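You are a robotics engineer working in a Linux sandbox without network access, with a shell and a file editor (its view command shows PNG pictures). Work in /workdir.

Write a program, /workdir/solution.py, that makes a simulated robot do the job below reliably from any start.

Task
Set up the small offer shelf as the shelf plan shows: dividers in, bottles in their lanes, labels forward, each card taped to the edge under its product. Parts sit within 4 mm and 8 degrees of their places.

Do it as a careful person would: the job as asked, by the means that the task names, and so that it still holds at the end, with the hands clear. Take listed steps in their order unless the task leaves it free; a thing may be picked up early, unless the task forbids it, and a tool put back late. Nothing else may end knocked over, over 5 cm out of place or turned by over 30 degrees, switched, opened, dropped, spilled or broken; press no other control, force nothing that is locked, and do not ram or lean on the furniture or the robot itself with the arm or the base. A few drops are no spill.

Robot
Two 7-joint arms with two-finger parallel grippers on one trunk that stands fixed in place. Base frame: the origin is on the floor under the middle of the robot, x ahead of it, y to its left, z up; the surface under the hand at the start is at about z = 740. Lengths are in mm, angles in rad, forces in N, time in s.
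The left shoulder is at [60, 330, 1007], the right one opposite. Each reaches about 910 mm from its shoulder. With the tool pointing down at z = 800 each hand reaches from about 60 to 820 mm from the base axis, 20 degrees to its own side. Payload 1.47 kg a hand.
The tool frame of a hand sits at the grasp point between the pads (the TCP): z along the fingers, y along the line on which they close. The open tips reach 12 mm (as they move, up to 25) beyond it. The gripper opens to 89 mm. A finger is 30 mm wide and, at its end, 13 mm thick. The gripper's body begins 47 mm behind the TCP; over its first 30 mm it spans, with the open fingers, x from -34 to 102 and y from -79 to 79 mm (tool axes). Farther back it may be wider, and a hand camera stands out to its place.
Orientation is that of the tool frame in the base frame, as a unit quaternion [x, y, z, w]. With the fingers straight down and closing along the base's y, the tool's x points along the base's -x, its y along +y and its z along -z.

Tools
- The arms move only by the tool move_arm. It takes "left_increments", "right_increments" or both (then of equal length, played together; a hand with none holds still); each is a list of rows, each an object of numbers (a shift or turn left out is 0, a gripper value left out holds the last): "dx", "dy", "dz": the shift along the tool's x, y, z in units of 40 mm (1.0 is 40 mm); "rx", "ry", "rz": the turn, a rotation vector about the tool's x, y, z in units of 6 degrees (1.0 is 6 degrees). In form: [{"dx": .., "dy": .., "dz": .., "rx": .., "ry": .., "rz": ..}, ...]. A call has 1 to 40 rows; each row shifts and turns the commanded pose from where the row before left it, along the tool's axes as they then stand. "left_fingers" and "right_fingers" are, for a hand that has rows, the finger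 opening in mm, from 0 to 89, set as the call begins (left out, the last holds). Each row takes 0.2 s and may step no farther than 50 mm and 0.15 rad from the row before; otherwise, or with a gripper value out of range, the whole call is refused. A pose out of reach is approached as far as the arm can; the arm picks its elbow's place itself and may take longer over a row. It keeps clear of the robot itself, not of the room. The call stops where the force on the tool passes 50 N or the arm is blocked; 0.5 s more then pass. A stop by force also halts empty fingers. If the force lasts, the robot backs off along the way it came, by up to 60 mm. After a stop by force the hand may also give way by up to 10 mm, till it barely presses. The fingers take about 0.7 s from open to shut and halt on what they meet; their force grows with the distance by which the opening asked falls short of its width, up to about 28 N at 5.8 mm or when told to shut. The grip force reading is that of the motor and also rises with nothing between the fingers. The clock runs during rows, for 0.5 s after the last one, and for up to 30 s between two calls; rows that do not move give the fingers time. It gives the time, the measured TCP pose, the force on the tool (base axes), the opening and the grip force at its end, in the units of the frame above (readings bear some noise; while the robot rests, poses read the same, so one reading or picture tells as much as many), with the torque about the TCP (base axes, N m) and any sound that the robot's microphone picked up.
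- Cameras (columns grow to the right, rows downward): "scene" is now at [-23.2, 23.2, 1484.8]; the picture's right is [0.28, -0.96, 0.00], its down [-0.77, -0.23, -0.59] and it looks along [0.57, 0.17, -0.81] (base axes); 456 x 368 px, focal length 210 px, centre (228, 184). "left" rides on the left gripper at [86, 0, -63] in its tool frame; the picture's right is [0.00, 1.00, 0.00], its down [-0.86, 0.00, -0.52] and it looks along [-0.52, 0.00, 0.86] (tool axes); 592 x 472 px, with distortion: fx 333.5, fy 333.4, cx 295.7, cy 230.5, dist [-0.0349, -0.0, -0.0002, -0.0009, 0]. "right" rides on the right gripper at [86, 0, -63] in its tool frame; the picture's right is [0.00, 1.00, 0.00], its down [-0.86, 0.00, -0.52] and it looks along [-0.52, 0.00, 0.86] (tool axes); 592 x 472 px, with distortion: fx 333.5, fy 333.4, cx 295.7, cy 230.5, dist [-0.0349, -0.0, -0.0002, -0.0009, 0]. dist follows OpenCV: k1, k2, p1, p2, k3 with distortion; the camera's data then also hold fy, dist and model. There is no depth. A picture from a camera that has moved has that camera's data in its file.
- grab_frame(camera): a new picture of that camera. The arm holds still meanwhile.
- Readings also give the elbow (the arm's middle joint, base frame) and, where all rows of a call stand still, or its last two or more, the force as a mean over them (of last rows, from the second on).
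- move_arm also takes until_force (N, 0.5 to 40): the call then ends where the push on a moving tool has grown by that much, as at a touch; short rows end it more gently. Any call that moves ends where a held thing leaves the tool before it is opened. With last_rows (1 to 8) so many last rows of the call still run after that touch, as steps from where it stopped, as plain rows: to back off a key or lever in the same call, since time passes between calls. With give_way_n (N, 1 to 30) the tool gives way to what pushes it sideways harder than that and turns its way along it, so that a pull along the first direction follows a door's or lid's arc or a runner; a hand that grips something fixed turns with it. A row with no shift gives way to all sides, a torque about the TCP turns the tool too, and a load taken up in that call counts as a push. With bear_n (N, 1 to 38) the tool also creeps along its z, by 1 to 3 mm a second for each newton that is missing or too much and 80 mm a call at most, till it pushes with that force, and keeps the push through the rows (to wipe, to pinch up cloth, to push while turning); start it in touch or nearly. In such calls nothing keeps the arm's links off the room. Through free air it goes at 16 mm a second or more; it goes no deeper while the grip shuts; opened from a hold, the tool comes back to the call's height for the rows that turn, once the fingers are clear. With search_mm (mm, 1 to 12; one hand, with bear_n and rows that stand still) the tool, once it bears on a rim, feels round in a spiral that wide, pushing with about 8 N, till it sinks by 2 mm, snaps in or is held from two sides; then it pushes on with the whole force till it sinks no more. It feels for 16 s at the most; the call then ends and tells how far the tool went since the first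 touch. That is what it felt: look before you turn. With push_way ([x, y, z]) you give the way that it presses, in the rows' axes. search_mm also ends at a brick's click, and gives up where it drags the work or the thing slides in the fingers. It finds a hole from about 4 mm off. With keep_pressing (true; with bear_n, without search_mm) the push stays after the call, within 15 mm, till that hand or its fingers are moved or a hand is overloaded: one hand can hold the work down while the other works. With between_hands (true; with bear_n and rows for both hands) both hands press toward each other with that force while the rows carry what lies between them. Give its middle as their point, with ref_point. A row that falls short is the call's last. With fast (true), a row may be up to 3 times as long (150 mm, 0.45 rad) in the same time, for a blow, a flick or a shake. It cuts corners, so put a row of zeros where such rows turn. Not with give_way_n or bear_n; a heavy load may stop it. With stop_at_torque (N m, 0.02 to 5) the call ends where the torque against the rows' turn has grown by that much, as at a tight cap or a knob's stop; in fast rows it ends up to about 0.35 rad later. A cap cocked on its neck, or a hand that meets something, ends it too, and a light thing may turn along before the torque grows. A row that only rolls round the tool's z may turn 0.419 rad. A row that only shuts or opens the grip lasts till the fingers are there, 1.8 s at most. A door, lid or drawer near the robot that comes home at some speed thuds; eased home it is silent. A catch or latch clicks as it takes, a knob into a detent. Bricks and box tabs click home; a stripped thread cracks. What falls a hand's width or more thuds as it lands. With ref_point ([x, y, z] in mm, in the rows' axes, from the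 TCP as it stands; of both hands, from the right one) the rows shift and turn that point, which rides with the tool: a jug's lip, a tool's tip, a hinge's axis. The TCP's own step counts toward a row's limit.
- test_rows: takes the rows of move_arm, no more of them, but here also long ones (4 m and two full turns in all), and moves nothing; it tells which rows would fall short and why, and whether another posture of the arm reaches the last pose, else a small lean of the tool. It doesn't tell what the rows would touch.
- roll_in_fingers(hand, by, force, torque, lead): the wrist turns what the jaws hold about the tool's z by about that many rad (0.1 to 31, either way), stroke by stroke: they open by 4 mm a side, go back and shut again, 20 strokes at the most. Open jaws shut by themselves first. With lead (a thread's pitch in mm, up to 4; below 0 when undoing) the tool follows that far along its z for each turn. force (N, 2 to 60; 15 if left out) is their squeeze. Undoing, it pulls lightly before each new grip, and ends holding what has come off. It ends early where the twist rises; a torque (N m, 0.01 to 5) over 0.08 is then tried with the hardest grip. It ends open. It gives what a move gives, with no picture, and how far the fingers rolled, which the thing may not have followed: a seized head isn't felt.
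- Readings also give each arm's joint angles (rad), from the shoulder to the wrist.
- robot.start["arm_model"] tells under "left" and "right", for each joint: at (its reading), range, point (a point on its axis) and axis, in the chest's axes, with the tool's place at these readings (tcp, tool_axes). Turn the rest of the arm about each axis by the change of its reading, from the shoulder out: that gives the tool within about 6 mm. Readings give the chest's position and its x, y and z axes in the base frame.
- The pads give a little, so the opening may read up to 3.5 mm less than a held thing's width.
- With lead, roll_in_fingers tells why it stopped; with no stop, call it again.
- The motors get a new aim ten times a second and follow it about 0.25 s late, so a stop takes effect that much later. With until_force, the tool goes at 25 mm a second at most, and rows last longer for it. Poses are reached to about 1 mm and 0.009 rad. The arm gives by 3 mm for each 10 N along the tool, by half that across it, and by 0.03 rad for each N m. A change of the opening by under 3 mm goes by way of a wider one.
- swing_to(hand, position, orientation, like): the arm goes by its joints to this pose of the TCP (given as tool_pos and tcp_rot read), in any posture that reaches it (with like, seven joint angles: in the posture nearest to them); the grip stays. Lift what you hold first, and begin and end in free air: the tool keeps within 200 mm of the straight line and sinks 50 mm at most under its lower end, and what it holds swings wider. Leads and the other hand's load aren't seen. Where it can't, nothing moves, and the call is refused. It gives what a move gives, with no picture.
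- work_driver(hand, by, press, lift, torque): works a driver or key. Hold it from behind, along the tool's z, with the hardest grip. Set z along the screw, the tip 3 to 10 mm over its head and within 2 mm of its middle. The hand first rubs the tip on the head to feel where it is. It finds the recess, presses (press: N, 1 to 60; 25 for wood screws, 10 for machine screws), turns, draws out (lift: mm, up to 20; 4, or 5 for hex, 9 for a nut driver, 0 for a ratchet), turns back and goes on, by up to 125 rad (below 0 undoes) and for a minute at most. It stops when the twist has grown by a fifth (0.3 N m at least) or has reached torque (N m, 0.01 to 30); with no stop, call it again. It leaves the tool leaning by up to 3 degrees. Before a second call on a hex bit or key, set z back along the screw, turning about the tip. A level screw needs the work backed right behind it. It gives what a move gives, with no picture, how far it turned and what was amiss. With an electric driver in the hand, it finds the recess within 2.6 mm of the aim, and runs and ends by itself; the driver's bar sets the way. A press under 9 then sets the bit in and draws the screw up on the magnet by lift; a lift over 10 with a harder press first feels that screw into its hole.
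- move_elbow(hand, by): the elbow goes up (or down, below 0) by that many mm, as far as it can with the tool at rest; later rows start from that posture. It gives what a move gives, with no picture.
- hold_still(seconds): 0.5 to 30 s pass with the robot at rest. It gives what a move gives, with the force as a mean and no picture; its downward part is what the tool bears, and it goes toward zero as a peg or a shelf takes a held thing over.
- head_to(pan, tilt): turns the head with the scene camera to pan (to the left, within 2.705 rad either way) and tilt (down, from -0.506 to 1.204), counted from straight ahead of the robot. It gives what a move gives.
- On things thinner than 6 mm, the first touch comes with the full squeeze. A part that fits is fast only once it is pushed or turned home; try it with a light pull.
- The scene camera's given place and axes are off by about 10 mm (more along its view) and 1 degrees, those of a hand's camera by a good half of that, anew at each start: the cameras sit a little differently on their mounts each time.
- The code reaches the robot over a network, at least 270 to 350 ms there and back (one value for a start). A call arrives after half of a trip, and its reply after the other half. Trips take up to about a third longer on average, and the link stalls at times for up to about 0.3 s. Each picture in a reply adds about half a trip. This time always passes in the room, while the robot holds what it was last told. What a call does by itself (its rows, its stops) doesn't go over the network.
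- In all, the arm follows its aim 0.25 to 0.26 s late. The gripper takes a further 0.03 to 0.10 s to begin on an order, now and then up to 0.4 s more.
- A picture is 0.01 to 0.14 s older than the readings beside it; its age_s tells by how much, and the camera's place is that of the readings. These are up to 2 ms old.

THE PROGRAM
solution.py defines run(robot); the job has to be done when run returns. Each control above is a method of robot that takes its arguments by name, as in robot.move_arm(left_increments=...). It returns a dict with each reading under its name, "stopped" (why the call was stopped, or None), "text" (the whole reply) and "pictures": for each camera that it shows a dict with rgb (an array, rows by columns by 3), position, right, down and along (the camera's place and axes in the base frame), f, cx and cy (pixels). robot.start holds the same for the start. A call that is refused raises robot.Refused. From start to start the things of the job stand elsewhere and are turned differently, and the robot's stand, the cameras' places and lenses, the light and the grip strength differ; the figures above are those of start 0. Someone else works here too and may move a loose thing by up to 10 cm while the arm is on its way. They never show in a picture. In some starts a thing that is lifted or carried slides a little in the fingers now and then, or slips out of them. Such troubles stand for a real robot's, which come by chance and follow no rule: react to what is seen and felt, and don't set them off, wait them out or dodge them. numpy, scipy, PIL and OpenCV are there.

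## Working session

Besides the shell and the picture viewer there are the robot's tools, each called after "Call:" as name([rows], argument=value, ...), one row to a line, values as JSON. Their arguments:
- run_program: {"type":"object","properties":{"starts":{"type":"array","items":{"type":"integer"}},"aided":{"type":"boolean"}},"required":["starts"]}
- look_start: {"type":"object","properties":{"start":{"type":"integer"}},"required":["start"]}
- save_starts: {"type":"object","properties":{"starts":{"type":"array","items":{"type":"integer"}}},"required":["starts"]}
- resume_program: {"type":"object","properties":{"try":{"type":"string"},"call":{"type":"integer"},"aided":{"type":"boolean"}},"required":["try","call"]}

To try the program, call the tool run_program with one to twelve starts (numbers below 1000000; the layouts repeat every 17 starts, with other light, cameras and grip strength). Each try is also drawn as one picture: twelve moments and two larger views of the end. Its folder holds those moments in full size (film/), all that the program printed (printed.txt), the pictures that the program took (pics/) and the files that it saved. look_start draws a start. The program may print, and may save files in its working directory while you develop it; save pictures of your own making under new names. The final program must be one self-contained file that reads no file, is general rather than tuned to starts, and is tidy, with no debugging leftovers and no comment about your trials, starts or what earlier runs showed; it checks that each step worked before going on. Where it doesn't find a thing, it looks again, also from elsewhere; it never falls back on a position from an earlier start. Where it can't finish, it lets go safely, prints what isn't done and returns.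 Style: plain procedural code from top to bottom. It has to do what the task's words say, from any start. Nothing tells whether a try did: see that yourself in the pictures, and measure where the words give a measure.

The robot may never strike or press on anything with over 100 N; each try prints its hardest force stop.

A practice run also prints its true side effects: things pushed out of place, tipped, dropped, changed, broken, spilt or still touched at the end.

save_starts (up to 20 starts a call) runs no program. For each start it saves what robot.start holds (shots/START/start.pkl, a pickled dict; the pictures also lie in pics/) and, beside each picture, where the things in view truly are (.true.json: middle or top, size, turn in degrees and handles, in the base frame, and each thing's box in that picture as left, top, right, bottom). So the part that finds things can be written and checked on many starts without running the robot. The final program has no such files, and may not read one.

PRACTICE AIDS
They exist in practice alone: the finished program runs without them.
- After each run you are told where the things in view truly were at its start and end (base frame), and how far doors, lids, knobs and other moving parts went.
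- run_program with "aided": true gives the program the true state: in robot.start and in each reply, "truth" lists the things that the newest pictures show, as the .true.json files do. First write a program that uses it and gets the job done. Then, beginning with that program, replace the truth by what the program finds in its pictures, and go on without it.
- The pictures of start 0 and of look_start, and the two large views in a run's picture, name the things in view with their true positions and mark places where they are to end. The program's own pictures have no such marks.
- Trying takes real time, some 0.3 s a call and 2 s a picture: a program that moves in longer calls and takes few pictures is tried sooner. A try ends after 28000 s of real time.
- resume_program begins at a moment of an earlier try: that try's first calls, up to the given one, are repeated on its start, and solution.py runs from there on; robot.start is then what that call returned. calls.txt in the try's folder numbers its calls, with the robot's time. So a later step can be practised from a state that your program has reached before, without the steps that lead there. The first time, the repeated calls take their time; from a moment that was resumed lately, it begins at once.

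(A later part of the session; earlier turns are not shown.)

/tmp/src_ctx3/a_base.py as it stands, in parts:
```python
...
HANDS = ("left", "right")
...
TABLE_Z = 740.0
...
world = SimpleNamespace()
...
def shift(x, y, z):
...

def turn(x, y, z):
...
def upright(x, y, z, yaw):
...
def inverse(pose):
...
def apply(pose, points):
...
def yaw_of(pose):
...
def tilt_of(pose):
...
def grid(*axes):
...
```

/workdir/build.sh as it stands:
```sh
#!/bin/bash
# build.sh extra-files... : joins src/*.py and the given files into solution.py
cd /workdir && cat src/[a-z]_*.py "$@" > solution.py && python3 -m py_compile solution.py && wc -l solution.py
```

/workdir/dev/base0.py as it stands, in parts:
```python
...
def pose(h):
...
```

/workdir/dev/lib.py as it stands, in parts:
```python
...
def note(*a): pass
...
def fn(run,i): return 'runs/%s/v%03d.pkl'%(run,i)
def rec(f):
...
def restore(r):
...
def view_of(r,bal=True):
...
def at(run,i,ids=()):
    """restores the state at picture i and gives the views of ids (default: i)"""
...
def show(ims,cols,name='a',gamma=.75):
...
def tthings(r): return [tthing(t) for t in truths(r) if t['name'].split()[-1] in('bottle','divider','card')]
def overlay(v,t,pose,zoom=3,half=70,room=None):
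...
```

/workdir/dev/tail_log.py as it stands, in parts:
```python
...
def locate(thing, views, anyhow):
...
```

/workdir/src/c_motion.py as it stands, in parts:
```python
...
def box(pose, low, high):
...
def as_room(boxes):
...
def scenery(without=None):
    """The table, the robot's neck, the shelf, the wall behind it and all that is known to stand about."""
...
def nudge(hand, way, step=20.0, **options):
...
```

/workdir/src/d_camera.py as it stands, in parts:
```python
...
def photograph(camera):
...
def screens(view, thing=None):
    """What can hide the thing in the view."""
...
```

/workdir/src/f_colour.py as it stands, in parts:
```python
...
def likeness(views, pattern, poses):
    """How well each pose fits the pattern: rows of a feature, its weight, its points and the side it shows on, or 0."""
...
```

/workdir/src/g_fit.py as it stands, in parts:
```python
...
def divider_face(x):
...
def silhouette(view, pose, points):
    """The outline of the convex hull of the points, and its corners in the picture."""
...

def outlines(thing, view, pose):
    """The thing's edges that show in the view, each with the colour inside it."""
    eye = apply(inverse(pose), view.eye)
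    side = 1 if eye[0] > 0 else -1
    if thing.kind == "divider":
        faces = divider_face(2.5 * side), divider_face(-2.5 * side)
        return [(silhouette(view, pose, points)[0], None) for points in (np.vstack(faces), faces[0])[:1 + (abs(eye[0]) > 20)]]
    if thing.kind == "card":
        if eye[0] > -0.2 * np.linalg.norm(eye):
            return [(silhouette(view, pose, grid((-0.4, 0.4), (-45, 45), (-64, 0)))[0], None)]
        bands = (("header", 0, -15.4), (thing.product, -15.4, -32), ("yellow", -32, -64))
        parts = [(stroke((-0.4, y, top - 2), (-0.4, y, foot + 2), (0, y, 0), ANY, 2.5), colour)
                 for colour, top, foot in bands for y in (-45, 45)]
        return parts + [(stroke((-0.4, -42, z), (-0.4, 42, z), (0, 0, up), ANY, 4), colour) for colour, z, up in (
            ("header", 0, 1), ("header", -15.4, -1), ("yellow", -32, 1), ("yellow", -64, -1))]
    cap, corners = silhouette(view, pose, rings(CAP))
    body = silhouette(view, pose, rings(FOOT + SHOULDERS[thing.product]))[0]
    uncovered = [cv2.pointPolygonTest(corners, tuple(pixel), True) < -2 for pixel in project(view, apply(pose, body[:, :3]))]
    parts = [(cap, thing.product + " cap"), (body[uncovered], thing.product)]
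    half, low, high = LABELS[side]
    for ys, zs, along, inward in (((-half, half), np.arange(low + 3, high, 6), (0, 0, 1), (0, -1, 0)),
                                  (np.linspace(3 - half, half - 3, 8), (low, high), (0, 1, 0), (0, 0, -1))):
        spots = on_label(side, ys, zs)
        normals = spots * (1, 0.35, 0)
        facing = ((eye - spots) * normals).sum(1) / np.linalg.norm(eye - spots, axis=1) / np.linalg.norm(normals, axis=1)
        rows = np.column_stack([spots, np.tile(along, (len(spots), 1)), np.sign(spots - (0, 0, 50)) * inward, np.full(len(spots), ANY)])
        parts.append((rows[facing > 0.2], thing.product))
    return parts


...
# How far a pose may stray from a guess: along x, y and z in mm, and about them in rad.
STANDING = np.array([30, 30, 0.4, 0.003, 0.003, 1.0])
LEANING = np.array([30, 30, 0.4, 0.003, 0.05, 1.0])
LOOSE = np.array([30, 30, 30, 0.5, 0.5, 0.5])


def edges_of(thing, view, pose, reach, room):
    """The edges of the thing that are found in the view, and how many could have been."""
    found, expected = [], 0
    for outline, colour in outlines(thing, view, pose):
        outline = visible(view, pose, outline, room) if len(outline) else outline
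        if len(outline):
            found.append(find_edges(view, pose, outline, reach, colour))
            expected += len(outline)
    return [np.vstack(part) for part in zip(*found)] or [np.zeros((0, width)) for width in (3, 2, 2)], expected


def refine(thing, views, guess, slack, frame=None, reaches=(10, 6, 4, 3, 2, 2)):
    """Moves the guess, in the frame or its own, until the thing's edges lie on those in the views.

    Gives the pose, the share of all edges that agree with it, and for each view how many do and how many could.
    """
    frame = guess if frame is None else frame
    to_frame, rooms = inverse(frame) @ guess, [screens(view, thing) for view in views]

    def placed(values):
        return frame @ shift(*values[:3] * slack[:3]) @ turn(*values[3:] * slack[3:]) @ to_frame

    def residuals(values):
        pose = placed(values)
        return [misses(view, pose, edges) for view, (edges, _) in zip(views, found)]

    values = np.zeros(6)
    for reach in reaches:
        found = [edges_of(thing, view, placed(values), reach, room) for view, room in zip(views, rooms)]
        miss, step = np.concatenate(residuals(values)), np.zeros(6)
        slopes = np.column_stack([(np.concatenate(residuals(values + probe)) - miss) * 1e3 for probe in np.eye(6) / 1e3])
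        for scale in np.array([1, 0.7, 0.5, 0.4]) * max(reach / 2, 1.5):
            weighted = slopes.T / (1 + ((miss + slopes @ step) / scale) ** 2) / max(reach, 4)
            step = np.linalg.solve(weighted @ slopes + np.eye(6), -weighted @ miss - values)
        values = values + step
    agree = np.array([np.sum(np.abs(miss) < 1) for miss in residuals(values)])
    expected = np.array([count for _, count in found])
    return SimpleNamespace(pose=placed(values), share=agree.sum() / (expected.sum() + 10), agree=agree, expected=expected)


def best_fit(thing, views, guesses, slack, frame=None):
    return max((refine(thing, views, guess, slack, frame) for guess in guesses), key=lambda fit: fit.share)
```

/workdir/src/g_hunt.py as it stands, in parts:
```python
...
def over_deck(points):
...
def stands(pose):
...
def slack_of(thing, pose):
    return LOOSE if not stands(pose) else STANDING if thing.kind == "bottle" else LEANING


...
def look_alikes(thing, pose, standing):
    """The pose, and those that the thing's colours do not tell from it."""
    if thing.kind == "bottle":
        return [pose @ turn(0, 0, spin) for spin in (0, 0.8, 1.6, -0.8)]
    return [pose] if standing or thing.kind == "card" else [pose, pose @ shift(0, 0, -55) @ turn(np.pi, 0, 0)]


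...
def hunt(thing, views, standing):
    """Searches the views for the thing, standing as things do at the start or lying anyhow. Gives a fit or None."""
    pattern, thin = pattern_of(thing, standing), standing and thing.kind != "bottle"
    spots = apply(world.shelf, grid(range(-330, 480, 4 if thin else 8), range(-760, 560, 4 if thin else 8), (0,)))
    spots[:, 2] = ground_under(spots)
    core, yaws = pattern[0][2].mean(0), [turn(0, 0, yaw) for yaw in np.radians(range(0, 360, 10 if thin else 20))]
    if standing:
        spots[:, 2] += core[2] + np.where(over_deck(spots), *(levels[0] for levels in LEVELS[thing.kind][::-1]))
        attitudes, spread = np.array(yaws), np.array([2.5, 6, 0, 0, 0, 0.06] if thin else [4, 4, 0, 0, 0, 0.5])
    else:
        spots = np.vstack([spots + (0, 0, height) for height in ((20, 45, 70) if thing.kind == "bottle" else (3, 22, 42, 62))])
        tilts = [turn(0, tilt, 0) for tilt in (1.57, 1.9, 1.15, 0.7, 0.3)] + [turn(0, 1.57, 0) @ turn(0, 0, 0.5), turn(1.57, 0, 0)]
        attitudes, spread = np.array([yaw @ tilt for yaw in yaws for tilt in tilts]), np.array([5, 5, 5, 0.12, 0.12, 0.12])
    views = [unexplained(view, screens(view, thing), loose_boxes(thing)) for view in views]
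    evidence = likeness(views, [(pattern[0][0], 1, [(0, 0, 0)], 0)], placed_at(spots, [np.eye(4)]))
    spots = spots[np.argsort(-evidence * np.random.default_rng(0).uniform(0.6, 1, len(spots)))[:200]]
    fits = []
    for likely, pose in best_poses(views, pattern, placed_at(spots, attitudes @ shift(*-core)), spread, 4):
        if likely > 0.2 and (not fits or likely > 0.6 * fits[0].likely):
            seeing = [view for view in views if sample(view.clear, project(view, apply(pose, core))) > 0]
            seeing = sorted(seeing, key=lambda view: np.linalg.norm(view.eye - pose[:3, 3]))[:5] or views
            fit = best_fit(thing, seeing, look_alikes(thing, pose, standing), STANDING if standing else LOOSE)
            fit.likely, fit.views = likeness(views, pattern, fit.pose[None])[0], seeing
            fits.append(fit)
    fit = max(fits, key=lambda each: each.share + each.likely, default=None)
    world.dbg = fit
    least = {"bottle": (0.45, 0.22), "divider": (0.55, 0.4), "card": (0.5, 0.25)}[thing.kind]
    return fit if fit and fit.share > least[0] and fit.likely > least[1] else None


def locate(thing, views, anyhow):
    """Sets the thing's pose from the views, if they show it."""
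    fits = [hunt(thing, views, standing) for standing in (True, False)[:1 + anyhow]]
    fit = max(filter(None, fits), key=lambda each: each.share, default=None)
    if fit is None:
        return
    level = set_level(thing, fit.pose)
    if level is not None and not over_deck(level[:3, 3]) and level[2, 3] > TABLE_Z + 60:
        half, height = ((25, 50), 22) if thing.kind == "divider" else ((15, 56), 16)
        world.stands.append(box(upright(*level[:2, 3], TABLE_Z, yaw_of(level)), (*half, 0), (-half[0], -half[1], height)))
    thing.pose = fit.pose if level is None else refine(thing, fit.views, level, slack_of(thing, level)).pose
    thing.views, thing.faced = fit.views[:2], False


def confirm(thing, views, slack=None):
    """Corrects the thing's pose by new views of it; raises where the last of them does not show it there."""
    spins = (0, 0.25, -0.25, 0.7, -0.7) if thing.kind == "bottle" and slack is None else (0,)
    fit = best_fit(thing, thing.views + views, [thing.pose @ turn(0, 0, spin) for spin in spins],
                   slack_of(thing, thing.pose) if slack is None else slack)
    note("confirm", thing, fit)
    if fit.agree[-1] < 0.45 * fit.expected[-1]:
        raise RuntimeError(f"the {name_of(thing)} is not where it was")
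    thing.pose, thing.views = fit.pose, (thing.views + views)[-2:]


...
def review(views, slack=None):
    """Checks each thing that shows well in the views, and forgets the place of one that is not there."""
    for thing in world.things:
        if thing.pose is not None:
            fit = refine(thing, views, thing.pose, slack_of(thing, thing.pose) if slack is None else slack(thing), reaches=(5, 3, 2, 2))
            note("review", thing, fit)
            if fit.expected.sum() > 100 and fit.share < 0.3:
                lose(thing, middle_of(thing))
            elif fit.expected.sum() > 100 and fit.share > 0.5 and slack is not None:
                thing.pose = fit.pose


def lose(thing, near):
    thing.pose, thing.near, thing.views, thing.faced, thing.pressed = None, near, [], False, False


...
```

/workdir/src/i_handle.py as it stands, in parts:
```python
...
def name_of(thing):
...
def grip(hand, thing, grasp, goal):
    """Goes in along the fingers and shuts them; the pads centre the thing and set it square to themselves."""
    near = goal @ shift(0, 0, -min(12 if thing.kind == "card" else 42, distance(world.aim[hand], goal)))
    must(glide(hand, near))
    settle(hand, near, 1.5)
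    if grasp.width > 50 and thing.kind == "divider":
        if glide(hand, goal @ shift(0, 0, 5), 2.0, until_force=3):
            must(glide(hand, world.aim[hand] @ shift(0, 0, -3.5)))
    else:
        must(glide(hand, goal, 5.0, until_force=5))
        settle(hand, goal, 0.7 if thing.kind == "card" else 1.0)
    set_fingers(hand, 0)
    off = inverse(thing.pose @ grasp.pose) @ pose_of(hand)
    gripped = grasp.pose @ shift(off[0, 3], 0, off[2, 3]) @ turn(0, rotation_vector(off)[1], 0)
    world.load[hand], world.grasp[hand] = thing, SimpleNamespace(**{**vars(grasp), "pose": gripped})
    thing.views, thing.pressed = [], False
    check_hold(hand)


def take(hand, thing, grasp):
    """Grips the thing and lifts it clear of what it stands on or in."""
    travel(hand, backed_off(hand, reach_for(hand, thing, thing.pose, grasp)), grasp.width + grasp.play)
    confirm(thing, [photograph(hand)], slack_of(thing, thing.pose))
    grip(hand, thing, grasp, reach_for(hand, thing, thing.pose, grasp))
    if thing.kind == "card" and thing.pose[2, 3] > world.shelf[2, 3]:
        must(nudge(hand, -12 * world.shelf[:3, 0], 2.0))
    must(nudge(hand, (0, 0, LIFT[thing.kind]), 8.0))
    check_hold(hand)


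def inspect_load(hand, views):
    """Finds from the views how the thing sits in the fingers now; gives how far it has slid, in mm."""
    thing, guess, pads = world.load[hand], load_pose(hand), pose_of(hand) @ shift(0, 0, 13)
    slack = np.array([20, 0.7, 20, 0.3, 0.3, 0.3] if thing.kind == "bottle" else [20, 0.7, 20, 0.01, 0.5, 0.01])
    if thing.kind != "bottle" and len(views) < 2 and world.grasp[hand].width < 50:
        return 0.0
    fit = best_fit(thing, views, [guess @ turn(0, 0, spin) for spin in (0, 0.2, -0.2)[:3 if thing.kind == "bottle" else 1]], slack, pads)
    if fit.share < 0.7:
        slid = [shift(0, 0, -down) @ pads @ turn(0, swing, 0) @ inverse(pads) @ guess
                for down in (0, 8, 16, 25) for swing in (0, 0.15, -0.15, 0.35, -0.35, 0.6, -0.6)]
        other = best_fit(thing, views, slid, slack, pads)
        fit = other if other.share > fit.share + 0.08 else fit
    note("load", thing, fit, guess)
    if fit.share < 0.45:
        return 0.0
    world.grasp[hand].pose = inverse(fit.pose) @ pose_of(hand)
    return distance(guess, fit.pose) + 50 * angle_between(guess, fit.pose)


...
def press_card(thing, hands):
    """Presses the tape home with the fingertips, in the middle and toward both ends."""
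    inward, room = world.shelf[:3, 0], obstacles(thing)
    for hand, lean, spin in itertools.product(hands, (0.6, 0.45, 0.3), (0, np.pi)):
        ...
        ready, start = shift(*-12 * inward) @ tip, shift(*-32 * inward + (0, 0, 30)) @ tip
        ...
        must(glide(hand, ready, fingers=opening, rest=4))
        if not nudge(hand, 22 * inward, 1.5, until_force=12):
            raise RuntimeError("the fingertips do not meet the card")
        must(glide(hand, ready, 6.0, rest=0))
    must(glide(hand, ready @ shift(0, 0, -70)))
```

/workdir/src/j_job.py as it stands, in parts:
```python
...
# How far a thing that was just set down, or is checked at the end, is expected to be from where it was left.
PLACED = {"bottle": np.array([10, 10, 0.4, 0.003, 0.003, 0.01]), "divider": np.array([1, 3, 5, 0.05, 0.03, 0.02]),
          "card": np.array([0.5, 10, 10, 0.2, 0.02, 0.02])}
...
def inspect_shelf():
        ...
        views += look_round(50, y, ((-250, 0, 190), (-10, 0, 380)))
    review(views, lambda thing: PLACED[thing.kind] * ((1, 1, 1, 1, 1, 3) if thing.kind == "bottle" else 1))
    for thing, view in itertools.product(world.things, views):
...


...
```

View /workdir/pics/a.png

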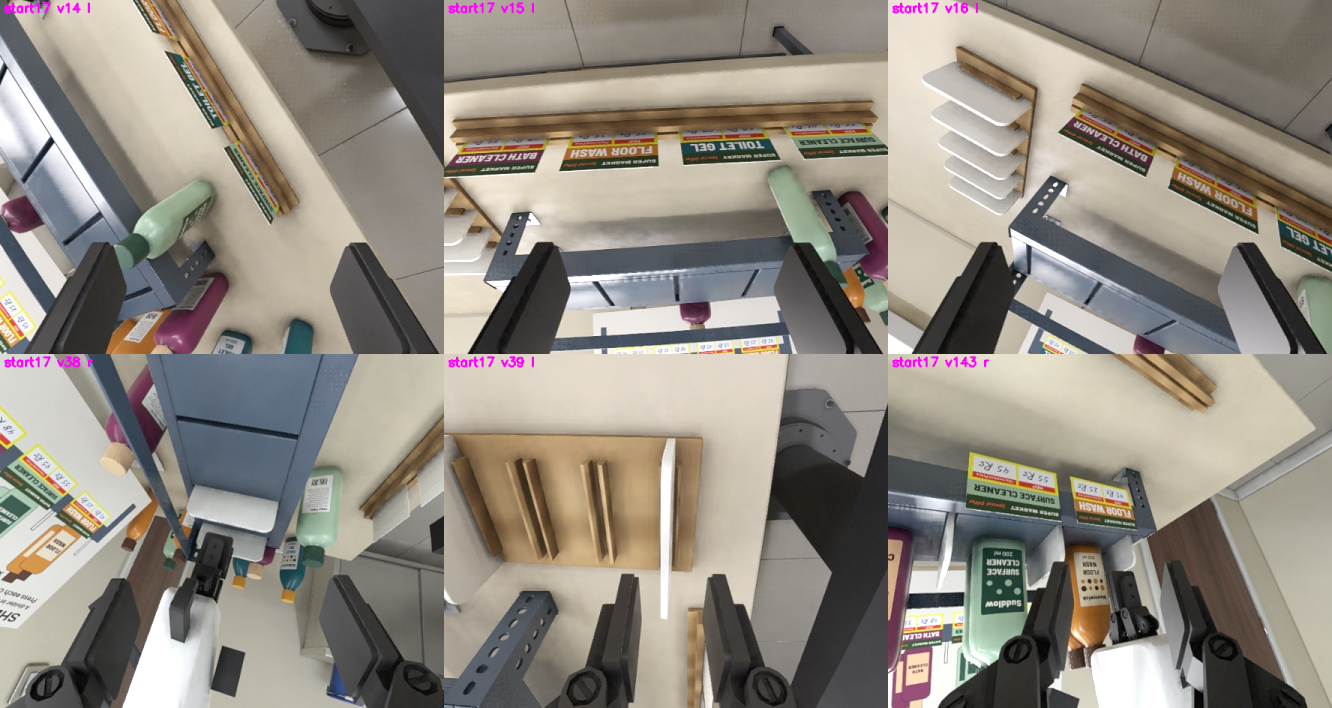

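```bash
cd /workdir; cat > dev/ed.py <<'EOF'
def sub(f,a,b):
    f='/workdir/'+(f if '/' in f else __import__('glob').glob('src/'+f+'*',root_dir='/workdir')[0])
    s=open(f).read(); assert s.count(a)==1,(f,a,s.count(a)); open(f,'w').write(s.replace(a,b))
EOF
python3 - <<'EOF'
exec(open('/workdir/dev/ed.py').read())
# stands as screens
sub('g_fit','''def edges_of(''','''def stand_under(thing, pose):
    """The part of its rack or holder that a plate must stand in, to be upright just above the table."""
    if thing.kind == "bottle" or tilt_of(pose) > 0.12 or not TABLE_Z + 60 < pose[2, 3] < TABLE_Z + 74:
        return []
    depth, width, height = (25, 50, 22) if thing.kind == "divider" else (15, 56, 16)
    return [box(upright(*pose[:2, 3], TABLE_Z, yaw_of(pose)), (-depth, -width, 0), (depth, width, height))]


def edges_of(''')
sub('g_fit','''    to_frame, rooms = inverse(frame) @ guess, [screens(view, thing) for view in views]
''','''    to_frame = inverse(frame) @ guess
    rooms = [as_room(scenery(thing) + view.hand + stand_under(thing, guess)) for view in views]
''')
sub('g_fit','''def best_fit(thing, views, guesses, slack, frame=None):
    return max((refine(thing, views, guess, slack, frame) for guess in guesses), key=lambda fit: fit.share)''','''def best_fit(thing, views, guesses, slack, frame=None, lead=0.0):
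    """The best of the fits from the guesses; the first of them has the lead."""
    fits = [refine(thing, views, guess, slack, frame) for guess in guesses]
    return max(fits, key=lambda fit: fit.share + lead * (fit is fits[0]))
''')
sub('g_hunt','''    if level is not None and not over_deck(level[:3, 3]) and level[2, 3] > TABLE_Z + 60:
        half, height = ((25, 50), 22) if thing.kind == "divider" else ((15, 56), 16)
        world.stands.append(box(upright(*level[:2, 3], TABLE_Z, yaw_of(level)), (*half, 0), (-half[0], -half[1], height)))
''','')
sub('g_hunt','''    thing.views, thing.faced = fit.views[:2], False
''','''    thing.views, thing.faced = fit.views[:2], False
    world.stands += stand_under(thing, thing.pose)
''')
sub('g_hunt','''    return LOOSE if not stands(pose) else STANDING if thing.kind == "bottle" else LEANING
''','''    return STANDING[thing.kind] if stands(pose) else LOOSE
''')
sub('g_fit','''STANDING = np.array([30, 30, 0.4, 0.003, 0.003, 1.0])
LEANING = np.array([30, 30, 0.4, 0.003, 0.05, 1.0])
''','''STANDING = {"bottle": np.array([30, 30, 0.4, 0.003, 0.003, 1.0]), "divider": np.array([30, 30, 0.4, 0.003, 0.012, 1.0]),
            "card": np.array([30, 30, 0.4, 0.003, 0.04, 1.0])}
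''')
sub('g_hunt','STANDING if standing else LOOSE)','slack_of(thing, pose) if standing else LOOSE)')
sub('g_hunt','''    return [pose] if standing or thing.kind == "card" else [pose, pose @ shift(0, 0, -55) @ turn(np.pi, 0, 0)]
''','''    if standing or thing.kind == "card":
        return [pose @ shift(x, y, 0) for x, y in ((0, 0), (3.5, 0), (-3.5, 0), (0, 6), (0, -6))]
    return [pose, pose @ shift(0, 0, -55) @ turn(np.pi, 0, 0)]
''')
sub('g_hunt','''    spins = (0, 0.25, -0.25, 0.7, -0.7) if thing.kind == "bottle" and slack is None else (0,)
    fit = best_fit(thing, thing.views + views, [thing.pose @ turn(0, 0, spin) for spin in spins],
                   slack_of(thing, thing.pose) if slack is None else slack)
''','''    guesses = [thing.pose]
    if slack is None:
        guesses += ([thing.pose @ turn(0, 0, spin) for spin in (0.25, -0.25, 0.7, -0.7)] if thing.kind == "bottle"
                    else [thing.pose @ shift(x, 0, 0) for x in (3.5, -3.5)])
    fit = best_fit(thing, thing.views + views, guesses, slack_of(thing, thing.pose) if slack is None else slack, lead=0.02)
''')
sub('i_handle',"confirm(thing, [photograph(hand)], slack_of(thing, thing.pose))","confirm(thing, [photograph(hand)])")
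# in-hand fit
sub('i_handle','''    fit = best_fit(thing, views, [guess @ turn(0, 0, spin) for spin in (0, 0.2, -0.2)[:3 if thing.kind == "bottle" else 1]], slack, pads)
    if fit.share < 0.7:
        slid = [shift(0, 0, -down) @ pads @ turn(0, swing, 0) @ inverse(pads) @ guess
                for down in (0, 8, 16, 25) for swing in (0, 0.15, -0.15, 0.35, -0.35, 0.6, -0.6)]
        other = best_fit(thing, views, slid, slack, pads)
        fit = other if other.share > fit.share + 0.08 else fit
    note("load", thing, fit, guess)
    if fit.share < 0.45:
''','''    spins = (0, 0.2, -0.2) if thing.kind == "bottle" else (0,)
    fit = best_fit(thing, views, [guess @ turn(0, 0, spin) for spin in spins], slack, pads, lead=0.04)
    if fit.share < 0.7:
        slid = [shift(0, 0, -down) @ pads @ turn(0, swing, 0) @ inverse(pads) @ guess
                for down in (0, 8, 16, 25) for swing in (0, 0.15, -0.15, 0.35, -0.35, 0.6, -0.6)]
        fit = best_fit(thing, views, slid, slack, pads, lead=0.08)
    note("load", thing, fit, guess)
    if fit.share < 0.45 or fit.expected.sum() < 85:
''')
# pressing
sub('i_handle','''        if not nudge(hand, 22 * inward, 1.5, until_force=12):
            raise RuntimeError("the fingertips do not meet the card")
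''','''        if not nudge(hand, 32 * inward, 2.0, until_force=10):
            raise RuntimeError("the fingertips do not meet the card")
''')
# cards on the edge
sub('g_hunt','''        tilts = [turn(0, tilt, 0) for tilt in (1.57, 1.9, 1.15, 0.7, 0.3)]''','''        spots = np.vstack([spots, apply(world.shelf, grid((-1,), range(-230, 231, 5), (-10, 0, 10)))])
        tilts = [turn(0, tilt, 0) for tilt in (1.57, 1.9, 1.15, 0.7, 0.3, 0)]''')
sub('j_job','''    review(views, lambda thing: PLACED[thing.kind] * ((1, 1, 1, 1, 1, 3) if thing.kind == "bottle" else 1))''','''    review(views, PLACED)''')
sub('j_job','0.003, 0.003, 0.01])','0.003, 0.003, 0.05])')
sub('g_hunt','if slack is None else slack(thing), reaches','if slack is None else slack[thing.kind], reaches')
sub('g_hunt','''    thing.pose, thing.near, thing.views, thing.faced, thing.pressed = None, near, [], False, False''','''    thing.pose, thing.near, thing.views, thing.faced = None, near, [], False''')
sub('i_handle','thing.views, thing.pressed = [], False','thing.views = []')
EOF
grep -n "LEANING\|STANDING" src/*.py | cut -c1-120
cat > /tmp/t.py <<'EOF'
exec(open('/workdir/dev/lib.py').read())
for run in ('019_start0','020_start17','020_start18'):
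    vs=at(run,16,range(1,17)); 
    tr={}
    for v in vs:
        for t in tthings(v.rec): tr[(t.truth['name'],tuple(t.truth['centre']))]=t
    for kind,among in (('card',vs[13:16]),('divider',vs[9:11]+vs[5:9])):
        for t in world.things:
            if t.kind==kind:
                t0=time.time(); locate(t,among,False); f=world.dbg
                e=min(((inverse(x.pose)@t.pose) for x in tr.values() if x.kind==kind),key=lambda e:np.linalg.norm(e[:3,3])) if t.pose is not None else None
                print(run,name_of(t),'%.2f %.2f'%(f.share,f.likely),e is not None and (e[:3,3],round(np.degrees(tilt_of(e)),1)),'%.1fs'%(time.time()-t0))
vs=at('020_start17',146,(144,145,146)); t=[t for t in world.things if t.pose is None][0]
locate(t,vs,True); print(world.dbg.share,world.dbg.likely,t.pose)
EOF
export OMP_NUM_THREADS=1 OPENBLAS_NUM_THREADS=1; python3 /tmp/t.py
```

```text
src/g_fit.py:83:STANDING = {"bottle": np.array([30, 30, 0.4, 0.003, 0.003, 1.0]), "divider": np.array([30, 30, 0.4, 0.00
src/g_hunt.py:28:    return STANDING[thing.kind] if stands(pose) else LOOSE
019_start0 floor wash card 0.83 0.37 (array([-0.8,  0.3, -0.1]), np.float64(2.2)) 4.0s
019_start0 surface cleaner card 0.91 0.39 (array([-0.4, -0.5, -0.1]), np.float64(2.2)) 3.0s
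019_start0 bath cleaner card 0.91 0.27 (array([-1. , -0.4, -0. ]), np.float64(1.6)) 3.0s
019_start0 toilet gel card 0.76 0.45 (array([ -1.5, 111.4,  -0.1]), np.float64(2.0)) 4.3s
019_start0 divider 0.90 1.00 (array([ 1.7, -0.6, -0. ]), np.float64(0.2)) 2.7s
019_start0 divider 0.90 1.00 (array([ 1.1, -0.7,  0. ]), np.float64(0.2)) 2.9s
019_start0 divider 0.90 1.00 (array([1.5, 0.3, 0.1]), np.float64(0.0)) 2.2s
019_start0 divider 0.88 1.00 (array([ 1.3, -0.3,  0.1]), np.float64(0.0)) 2.3s
019_start0 divider 0.83 0.77 (array([ 0.9, -0.3, -0.1]), np.float64(0.2)) 1.5s
020_start17 floor wash card 0.92 0.60 (array([-1.6, -1. , -0. ]), np.float64(1.7)) 4.0s
020_start17 surface cleaner card 0.82 0.64 (array([-1.2, -1.2,  0.1]), np.float64(2.0)) 1.4s
020_start17 bath cleaner card 0.91 0.69 (array([-1.5, -0.9, -0.1]), np.float64(1.9)) 2.5s
020_start17 toilet gel card 0.80 0.45 (array([ -2.1, 110.9,   0.1]), np.float64(2.1)) 3.7s
020_start17 divider 0.90 1.00 (array([-0.4, -0.3, -0. ]), np.float64(0.0)) 2.0s
020_start17 divider 0.93 0.92 (array([-0.6, -0.1, -0.1]), np.float64(0.2)) 2.1s
020_start17 divider 0.88 0.93 (array([ 0.2,  0.4, -0. ]), np.float64(0.0)) 1.8s
020_start17 divider 0.87 0.98 (array([-0.2,  0. ,  0. ]), np.float64(0.2)) 2.1s
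020_start17 divider 0.86 0.88 (array([-5.3, -0.5, -0. ]), np.float64(0.0)) 2.2s
020_start18 floor wash card 0.92 0.66 (array([-0.4, -0.6, -0.3]), np.float64(1.9)) 2.6s
020_start18 surface cleaner card 0.89 0.71 (array([-0.1, -0.5, -0.4]), np.float64(1.9)) 5.3s
020_start18 bath cleaner card 0.87 0.70 (array([-0.3,  0.1, -0. ]), np.float64(1.5)) 3.1s
020_start18 toilet gel card 0.80 0.61 (array([  0.4, 111.3,  -0.3]), np.float64(2.0)) 1.5s
020_start18 divider 0.92 1.00 (array([ 0.4, -0.8, -0.1]), np.float64(0.1)) 2.9s
020_start18 divider 0.92 0.99 (array([ 0.2, -0.9, -0.2]), np.float64(0.3)) 3.3s
020_start18 divider 0.91 0.99 (array([ 0.7, -1.1, -0.1]), np.float64(0.0)) 2.8s
020_start18 divider 0.92 0.99 (array([ 0.5, -1. , -0.1]), np.float64(0.0)) 2.4s
020_start18 divider 0.91 0.99 (array([ 0.9, -1. , -0.1]), np.float64(0.0)) 3.0s
0.8225806451612904 0.3670288100838661 [[  1.    0.    0.  470.2]
 [ -0.    1.    0.  303.2]
 [ -0.   -0.    1.  848.7]
 [  0.    0.    0.    1. ]]
```

```bash
cd /workdir; python3 - <<'EOF'
exec(open('/workdir/dev/ed.py').read())
sub('g_hunt','''            fit = best_fit(thing, seeing, look_alikes(thing, pose, standing), slack_of(thing, pose) if standing else LOOSE)
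            fit.likely, fit.views = likeness(views, pattern, fit.pose[None])[0], seeing
            fits.append(fit)
''','''            for guess in look_alikes(thing, pose, standing):
                fit = refine(thing, seeing, guess, slack_of(thing, pose) if standing else LOOSE)
                fit.likely, fit.views = likeness(views, pattern, fit.pose[None])[0], seeing
                fits.append(fit)
''')
sub('g_hunt','''    thing.views, thing.faced = fit.views[:2], False
''','''    thing.views, thing.faced = [] if thing.kind == "divider" and level is not None else fit.views[:2], False
''')
sub('g_hunt','"card": (0.5, 0.25)','"card": (0.6, 0.22)')
EOF
export OMP_NUM_THREADS=1 OPENBLAS_NUM_THREADS=1; python3 /tmp/t.py | grep divider; ./build.sh dev/tail_log.py
```

```text
019_start0 divider 0.90 1.00 (array([ 1.7, -0.6, -0. ]), np.float64(0.2)) 3.8s
019_start0 divider 0.90 1.00 (array([ 1.1, -0.7,  0. ]), np.float64(0.2)) 2.8s
019_start0 divider 0.90 1.00 (array([1.5, 0.3, 0.1]), np.float64(0.0)) 2.1s
019_start0 divider 0.88 1.00 (array([ 1.3, -0.3,  0.1]), np.float64(0.0)) 2.3s
019_start0 divider 0.83 0.77 (array([ 0.9, -0.3, -0.1]), np.float64(0.2)) 2.2s
020_start17 divider 0.90 1.00 (array([-0.4, -0.3, -0. ]), np.float64(0.0)) 2.3s
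020_start17 divider 0.93 0.92 (array([-0.6, -0.1, -0.1]), np.float64(0.2)) 2.1s
020_start17 divider 0.88 0.93 (array([ 0.2,  0.4, -0. ]), np.float64(0.0)) 2.3s
020_start17 divider 0.87 0.98 (array([-0.2,  0. ,  0. ]), np.float64(0.2)) 2.6s
020_start17 divider 0.86 0.88 (array([-5.3, -0.5, -0. ]), np.float64(0.0)) 2.1s
020_start18 divider 0.92 1.00 (array([ 0.4, -0.8, -0.1]), np.float64(0.1)) 2.7s
020_start18 divider 0.92 0.99 (array([ 0.2, -0.9, -0.2]), np.float64(0.3)) 3.1s
020_start18 divider 0.91 0.99 (array([ 0.7, -1.1, -0.1]), np.float64(0.0)) 2.9s
020_start18 divider 0.92 0.99 (array([ 0.5, -1. , -0.1]), np.float64(0.0)) 3.0s
020_start18 divider 0.91 0.99 (array([ 0.9, -1. , -0.1]), np.float64(0.0)) 3.7s
1909 solution.py
```

```bash
cd /workdir; cat > /tmp/t.py <<'EOF'
exec(open('/workdir/dev/lib.py').read())
vs=at('020_start17',16,range(1,17))
among=vs[9:11]+vs[5:9]
for t in world.things:
    if t.kind=='divider': locate(t,among,False)
t=[t for t in world.things if t.kind=='divider'][-1]; f=world.dbg
print(f.agree,f.expected,[v.rec['file'][-7:] for v in f.views])
T=t.pose@shift(5.3,0,0); g=refine(t,f.views,T,slack_of(t,T)); print(g.share,g.agree,g.expected,(inverse(T)@g.pose)[:3,3])
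show([overlay(v,t,P) for P in (t.pose,T) for v in f.views],len(f.views))
EOF
python3 /tmp/t.py
```

```text
[72 74] [84 76] ['010.pkl', '011.pkl']
0.5428571428571428 [32 44] [55 75] [-5.3 -0.  -0. ]
```

View /workdir/pics/a.png

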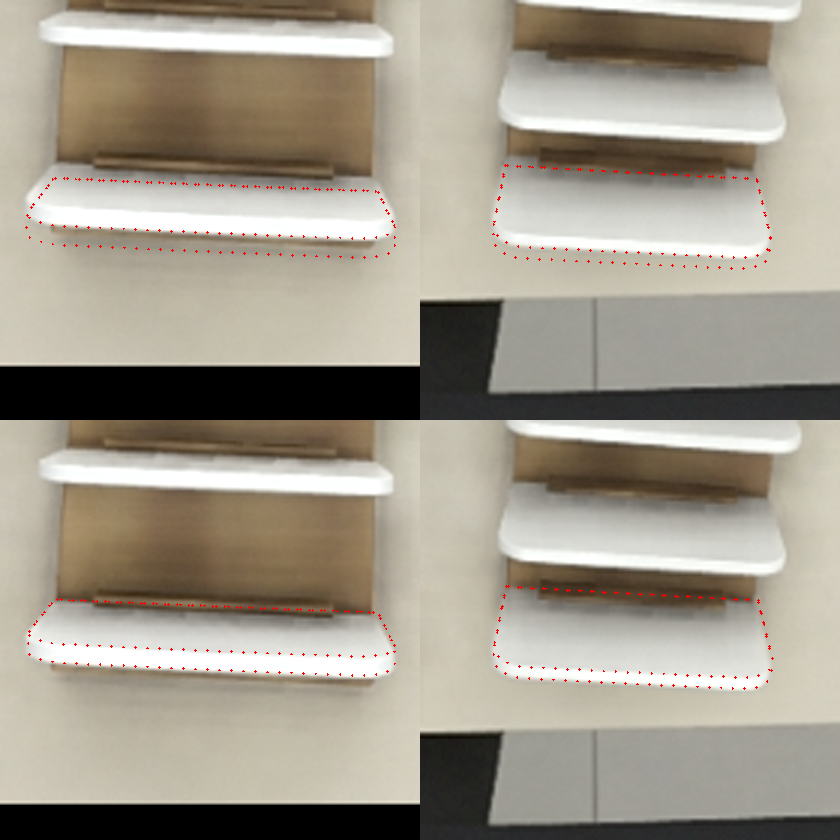

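```bash
cd /workdir; cat > /tmp/t.py <<'EOF'
exec(open('/workdir/dev/lib.py').read())
src=open('src/g_fit.py').read()
rng=np.random.default_rng(0)
cases=[]
for run in ('019_start0','020_start17','020_start18'):
    for i in range(10,66 if '020' in run else 17):
        r=rec(fn(run,i)); restore(r); v=view_of(r); ts=tthings(r)
        for t in ts:
            if t.kind=='divider' and t.truth['centre'][2] in(775,860) and np.linalg.norm(v.eye-t.pose[:3,3])<400:
                world.things=ts; world.load=dict.fromkeys(HANDS)
                if edges_of(t,v,t.pose,2,screens(v,t))[1]>50: cases.append((r,v,ts,t,[rng.normal(size=3)*(2.5,2.5,.02) for _ in range(2)]))
print(len(cases))
def bench(tag):
    E=[]
    for r,v,ts,t,ps in cases:
        restore(r); world.things=ts; world.load=dict.fromkeys(HANDS); world.stands=[]
        for p in ps:
            f=refine(t,[v],t.pose@upright(p[0],p[1],0,p[2]),STANDING['divider']); e=inverse(t.pose)@f.pose; E.append((*e[:2,3],f.share))
    E=np.array(E); bad=np.abs(E[:,:2]).max(1)>3
    print(tag,'bad %.3f'%bad.mean(),'sd',E[~bad,:2].std(0).round(2).tolist(),'share',E[~bad,2].mean().round(2),E[bad,2].round(2).tolist()[:20])
bench('now')
a=src.replace('in outlines(thing, view, pose):','in outlines(thing, view, pose)[:1 if thing.kind == "divider" and reach > 3 else None]:'); exec(a); bench('outer')
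b=a.replace('(silhouette(view, pose, points)[0], None) for points in (np.vstack(faces), faces[0])[:1','(silhouette(view, pose, points)[0], c) for points,c in ((np.vstack(faces),"white patch"), (faces[0],None))[:1'); exec(b); bench('outer+white')
EOF
export OMP_NUM_THREADS=1 OPENBLAS_NUM_THREADS=1; python3 /tmp/t.py
```

```text
150
now bad 0.127 sd [0.92, 0.8] share 0.82 [0.38, 0.67, 0.64, 0.44, 0.41, 0.44, 0.55, 0.35, 0.85, 0.39, 0.5, 0.38, 0.56, 0.45, 0.56, 0.66, 0.45, 0.47, 0.63, 0.52]
outer bad 0.133 sd [0.7, 0.71] share 0.84 [0.81, 0.67, 0.64, 0.76, 0.51, 0.78, 0.54, 0.45, 0.57, 0.27, 0.55, 0.85, 0.5, 0.38, 0.56, 0.56, 0.53, 0.52, 0.67, 0.56]
outer+white bad 0.027 sd [0.67, 0.68] share 0.85 [0.24, 0.4, 0.15, 0.45, 0.59, 0.43, 0.88, 0.35]
```

```bash
cd /workdir; python3 - <<'EOF'
exec(open('/workdir/dev/ed.py').read())
sub('g_fit','''def outlines(thing, view, pose):
    """The thing's edges that show in the view, each with the colour inside it."""''','''def outlines(thing, view, pose, finely=True):
    """The thing's edges that show in the view, each with the colour inside it; a divider's faint ones only finely."""''')
sub('g_fit','''        faces = divider_face(2.5 * side), divider_face(-2.5 * side)
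        return [(silhouette(view, pose, points)[0], None) for points in (np.vstack(faces), faces[0])[:1 + (abs(eye[0]) > 20)]]
''','''        near, far = divider_face(2.5 * side), divider_face(-2.5 * side)
        parts = [(silhouette(view, pose, np.vstack([near, far]))[0], "white patch")]
        return parts + [(silhouette(view, pose, near)[0], None)] if finely and abs(eye[0]) > 20 else parts
''')
sub('g_fit','in outlines(thing, view, pose):','in outlines(thing, view, pose, finely=reach <= 3):')
EOF
./build.sh dev/tail_log.py
```

```text
1910 solution.py
```

Call:
run_program(starts=[2,3,4,5,6,7,8,9,10,11,12,13], aided=true)

```text
start 2: the program ran to its end; ended at 1650 s after 720 calls; force stops 0; side effects: none; picture: runs/021_start2/film.png
truly, at the start (base frame, mm): shelf divider middle [465.0, -544.0, 775.0], turned 8.0 degrees; shelf divider middle [515.0, -537.0, 775.0], turned 8.0 degrees; shelf divider middle [564.0, -529.0, 775.0], turned 8.0 degrees; shelf divider middle [614.0, -522.0, 775.0], turned 8.0 degrees; shelf divider middle [663.0, -515.0, 775.0], turned 8.0 degrees; small floor wash bottle middle [837.0, 144.0, 816.0], turned -13.0 degrees; small floor wash bottle middle [675.0, 231.0, 816.0], turned -88.0 degrees; small surface cleaner bottle middle [583.0, 155.0, 816.0], turned 153.0 degrees; small surface cleaner bottle middle [750.0, 122.0, 816.0], turned -58.0 degrees; small bath cleaner bottle middle [576.0, 221.0, 816.0], turned -170.0 degrees; small bath cleaner bottle middle [464.0, 23.0, 816.0], turned 129.0 degrees; small toilet gel bottle middle [427.0, 190.0, 816.0], turned -91.0 degrees; small toilet gel bottle middle [398.0, 113.0, 816.0], turned 144.0 degrees; floor wash card middle [386.0,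 -233.0, 778.0], turned -87.0 degrees; surface cleaner card middle [373.0, -9.0, 778.0], turned -87.0 degrees; bath cleaner card middle [393.0, -344.0, 778.0], turned -87.0 degrees
truly, at the end (base frame, mm): shelf divider middle [600.0, -374.0, 860.0], turned 90.0 degrees; shelf divider middle [598.0, 58.0, 860.0], turned 90.0 degrees; shelf divider middle [600.0, -158.0, 860.0], turned 90.0 degrees; shelf divider middle [598.0, -50.0, 860.0], turned 90.0 degrees; shelf divider middle [599.0, -266.0, 860.0], turned 90.0 degrees; small floor wash bottle middle [599.0, 4.0, 921.0], turned -90.0 degrees; small floor wash bottle middle [641.0, 4.0, 921.0], turned -91.0 degrees; small surface cleaner bottle middle [641.0, -105.0, 921.0], turned -91.0 degrees; small surface cleaner bottle middle [599.0, -104.0, 921.0], turned -93.0 degrees; small bath cleaner bottle middle [597.0, -212.0, 921.0], turned -90.0 degrees; small bath cleaner bottle middle [641.0, -212.0, 921.0], turned -89.0 degrees; small toilet gel bottle middle [643.0, -321.0, 921.0], turned -91.0 degrees; small toilet gel bottle middle [598.0, -320.0, 921.0], turned -91.0 degrees; floor wash card middle [520.0, -212.0, 819.0], turned -90.0 degrees; surface cleaner card middle [519.0, 5.0, 819.0], turned -90.0 degrees; bath cleaner card middle [520.0, -319.0, 820.0], turned -90.0 degrees
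  v44 load divider 0.82 [-0.  1. -5.] [-0. -0.  1.]
427 s c160 v49: a move was stopped: stopped in row 8 (right hand): the held thing left the tool; the commanded pose is now the
  v52 locate divider ([465.0, -543.0, 775.0], 0)
558 s c214 v62: a move was stopped: stopped in row 32 (right hand): the held thing left the tool; the commanded pose is now th
  v65 locate toilet gel bottle ([490.0, -120.0, 816.0], 0)
  v73 load toilet gel bottle 0.84 [ -1.   2. -16.] [1. 0. 1.]
1036 s c420 v109: the bottle does not come to stand in its place
1064 s c439 v113: the bottle does not come to stand in its place
1095 s c458 v117: the bottle does not come to stand in its place
1123 s c476 v121: the bottle does not come to stand in its place
1150 s c494 v125: the bottle does not come to stand in its place
1152 s c495 v125: no place is found for the floor wash bottle
  v128 locate floor wash bottle ([564.0, 5.0, 921.0], 0)
The shelf is set up.
[dev] real 3101 s, cpu 219 s, calls 720, pictures 181, clock 1650

start 3: the program ran to its end; ended at 1456 s after 579 calls; force stops 0; side effects: none; picture: runs/021_start3/film.png
truly, at the start (base frame, mm): shelf divider middle [424.0, -273.0, 775.0], turned -9.0 degrees; shelf divider middle [473.0, -280.0, 775.0], turned -9.0 degrees; shelf divider middle [523.0, -288.0, 775.0], turned -9.0 degrees; shelf divider middle [572.0, -296.0, 775.0], turned -9.0 degrees; shelf divider middle [622.0, -304.0, 775.0], turned -9.0 degrees; small floor wash bottle middle [622.0, 160.0, 816.0], turned 12.0 degrees; small floor wash bottle middle [785.0, 373.0, 816.0], turned -17.0 degrees; small surface cleaner bottle middle [656.0, 320.0, 816.0], turned -124.0 degrees; small surface cleaner bottle middle [550.0, 475.0, 816.0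], turned -66.0 degrees; small bath cleaner bottle middle [477.0, 413.0, 816.0], turned 66.0 degrees; small bath cleaner bottle middle [386.0, 388.0, 816.0], turned 94.0 degrees; small toilet gel bottle middle [328.0, 472.0, 816.0], turned -12.0 degrees; small toilet gel bottle middle [363.0, 219.0, 816.0], turned 46.0 degrees; floor wash card middle [266.0, 22.0, 778.0], turned -88.0 degrees; surface cleaner card middle [260.0, 246.0, 778.0], turned -88.0 degrees; bath cleaner card middle [269.0, -90.0, 778.0], turned -88.0 degrees
truly, at the end (base frame, mm): shelf divider middle [498.0, 308.0, 860.0], turned 90.0 degrees; shelf divider middle [497.0, 92.0, 860.0], turned -90.0 degrees; shelf divider middle [498.0, -16.0, 860.0], turned 90.0 degrees; shelf divider middle [499.0, -124.0, 860.0], turned -90.0 degrees; shelf divider middle [497.0, 200.0, 860.0], turned 90.0 degrees; small floor wash bottle middle [541.0, 253.0, 921.0], turned -89.0 degrees; small floor wash bottle middle [650.0, 266.0, 758.0], turned -35.0 degrees; small surface cleaner bottle middle [544.0, 145.0, 921.0], turned -90.0 degrees; small surface cleaner bottle middle [498.0, 146.0, 921.0], turned -90.0 degrees; small bath cleaner bottle middle [499.0, 37.0, 921.0], turned -90.0 degrees; small bath cleaner bottle middle [540.0, 38.0, 921.0], turned -89.0 degrees; small toilet gel bottle middle [543.0, -71.0, 921.0], turned -91.0 degrees; small toilet gel bottle middle [499.0, -70.0, 921.0], turned -90.0 degrees; floor wash card middle [419.0, 254.0, 818.0], turned -90.0 degrees; surface cleaner card middle [419.0, 146.0, 819.0], turned -90.0 degrees; bath cleaner card middle [419.0, 37.0, 819.0], turned -90.0 degrees
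  v75 load toilet gel bottle 0.75 [ 4. -0.  0.] [ 0. -2. -1.]
877 s c334 v93: a move was stopped: stopped in row 13 (left hand): the held thing left the tool; the commanded pose is now the
  v96 locate floor wash bottle ([650.0, 266.0, 756.0], 91)
908 s c345 v97: no way is found to move the floor wash bottle
913 s c347 v98: no way is found to move the floor wash bottle
917 s c349 v99: no way is found to move the floor wash bottle
921 s c351 v100: no way is found to move the floor wash bottle
926 s c353 v101: no way is found to move the floor wash bottle
1176 s c464 v124: the toilet gel card is not where it was
  v127 locate toilet gel card ([267.0, 135.0, 774.0], 2)
Not done, out of place: floor wash bottle
[dev] real 2743 s, cpu 201 s, calls 579, pictures 153, clock 1456

start 4: the program ran to its end; ended at 1519 s after 587 calls; force stops 0; side effects: none; picture: runs/021_start4/film.png
truly, at the start (base frame, mm): shelf divider middle [508.0, -390.0, 775.0], turned 5.0 degrees; shelf divider middle [558.0, -385.0, 775.0], turned 5.0 degrees; shelf divider middle [607.0, -380.0, 775.0], turned 5.0 degrees; shelf divider middle [657.0, -376.0, 775.0], turned 5.0 degrees; shelf divider middle [707.0, -371.0, 775.0], turned 5.0 degrees; small floor wash bottle middle [584.0, 305.0, 816.0], turned -96.0 degrees; small floor wash bottle middle [547.0, 408.0, 816.0], turned 169.0 degrees; small surface cleaner bottle middle [798.0, 199.0, 816.0], turned 13.0 degrees; small surface cleaner bottle middle [881.0, 236.0, 816.0], turned -125.0 degrees; small bath cleaner bottle middle [539.0, 104.0, 816.0], turned -28.0 degrees; small bath cleaner bottle middle [511.0, 330.0, 816.0], turned 108.0 degrees; small toilet gel bottle middle [427.0, 313.0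, 816.0], turned 35.0 degrees; small toilet gel bottle middle [870.0, 351.0, 816.0], turned -64.0 degrees; floor wash card middle [454.0, -61.0, 778.0], turned -91.0 degrees; surface cleaner card middle [460.0, 163.0, 778.0], turned -91.0 degrees; bath cleaner card middle [451.0, -173.0, 778.0], turned -91.0 degrees
truly, at the end (base frame, mm): shelf divider middle [648.0, -224.0, 860.0], turned -90.0 degrees; shelf divider middle [650.0, -116.0, 860.0], turned 90.0 degrees; shelf divider middle [648.0, -8.0, 860.0], turned 90.0 degrees; shelf divider middle [648.0, 208.0, 860.0], turned -90.0 degrees; shelf divider middle [648.0, 100.0, 860.0], turned -90.0 degrees; small floor wash bottle middle [647.0, 153.0, 921.0], turned -90.0 degrees; small floor wash bottle middle [692.0, 153.0, 921.0], turned -90.0 degrees; small surface cleaner bottle middle [692.0, 46.0, 921.0], turned -89.0 degrees; small surface cleaner bottle middle [645.0, 44.0, 921.0], turned -90.0 degrees; small bath cleaner bottle middle [691.0, -62.0, 921.0], turned -91.0 degrees; small bath cleaner bottle middle [647.0, -64.0, 921.0], turned -90.0 degrees; small toilet gel bottle middle [692.0, -172.0, 921.0], turned -90.0 degrees; small toilet gel bottle middle [648.0, -173.0, 921.0], turned -90.0 degrees; floor wash card middle [570.0, 154.0, 819.0], turned -90.0 degrees; surface cleaner card middle [570.0, 47.0, 820.0], turned -90.0 degrees; bath cleaner card middle [570.0, -64.0, 819.0], turned -90.0 degrees
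714 s c250 v78: no way is found to move the bath cleaner bottle
749 s c253 v79: the left hand finds no free way
  v82 locate bath cleaner bottle ([540.0, 104.0, 816.0], 0)
  v97 load floor wash bottle 0.67 [5. 0. 1.] [ 0. -2.  1.]
1018 s c366 v105: the bottle does not come to stand in its place
1355 s c522 v143: the bath cleaner card is not where it was
  v146 locate bath cleaner card ([454.0, -174.0, 778.0], 1)
The shelf is set up.
[dev] real 2940 s, cpu 290 s, calls 587, pictures 161, clock 1519

start 5: the program ran to its end; ended at 1833 s after 756 calls; force stops 0; side effects: none; picture: runs/021_start5/film.png
truly, at the start (base frame, mm): shelf divider middle [328.0, -411.0, 775.0], turned -15.0 degrees; shelf divider middle [377.0, -424.0, 775.0], turned -15.0 degrees; shelf divider middle [425.0, -438.0, 775.0], turned -15.0 degrees; shelf divider middle [473.0, -451.0, 775.0], turned -15.0 degrees; shelf divider middle [521.0, -464.0, 775.0], turned -15.0 degrees; small floor wash bottle middle [370.0, 228.0, 816.0], turned -5.0 degrees; small floor wash bottle middle [355.0, -15.0, 816.0], turned -104.0 degrees; small surface cleaner bottle middle [472.0, 280.0, 816.0], turned 130.0 degrees; small surface cleaner bottle middle [618.0, -52.0, 816.0], turned -111.0 degrees; small bath cleaner bottle middle [662.0, 231.0, 816.0], turned 18.0 degrees; small bath cleaner bottle middle [275.0, 257.0, 816.0], turned 102.0 degrees; small toilet gel bottle middle [324.0, 334.0, 816.0], turned 8.0 degrees; small toilet gel bottle middle [528.0, 355.0, 816.0], turned -15.0 degrees; floor wash card middle [267.0, -124.0, 778.0], turned -90.0 degrees; surface cleaner card middle [268.0, 100.0, 778.0], turned -90.0 degrees; bath cleaner card middle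 [266.0, -236.0, 778.0], turned -90.0 degrees
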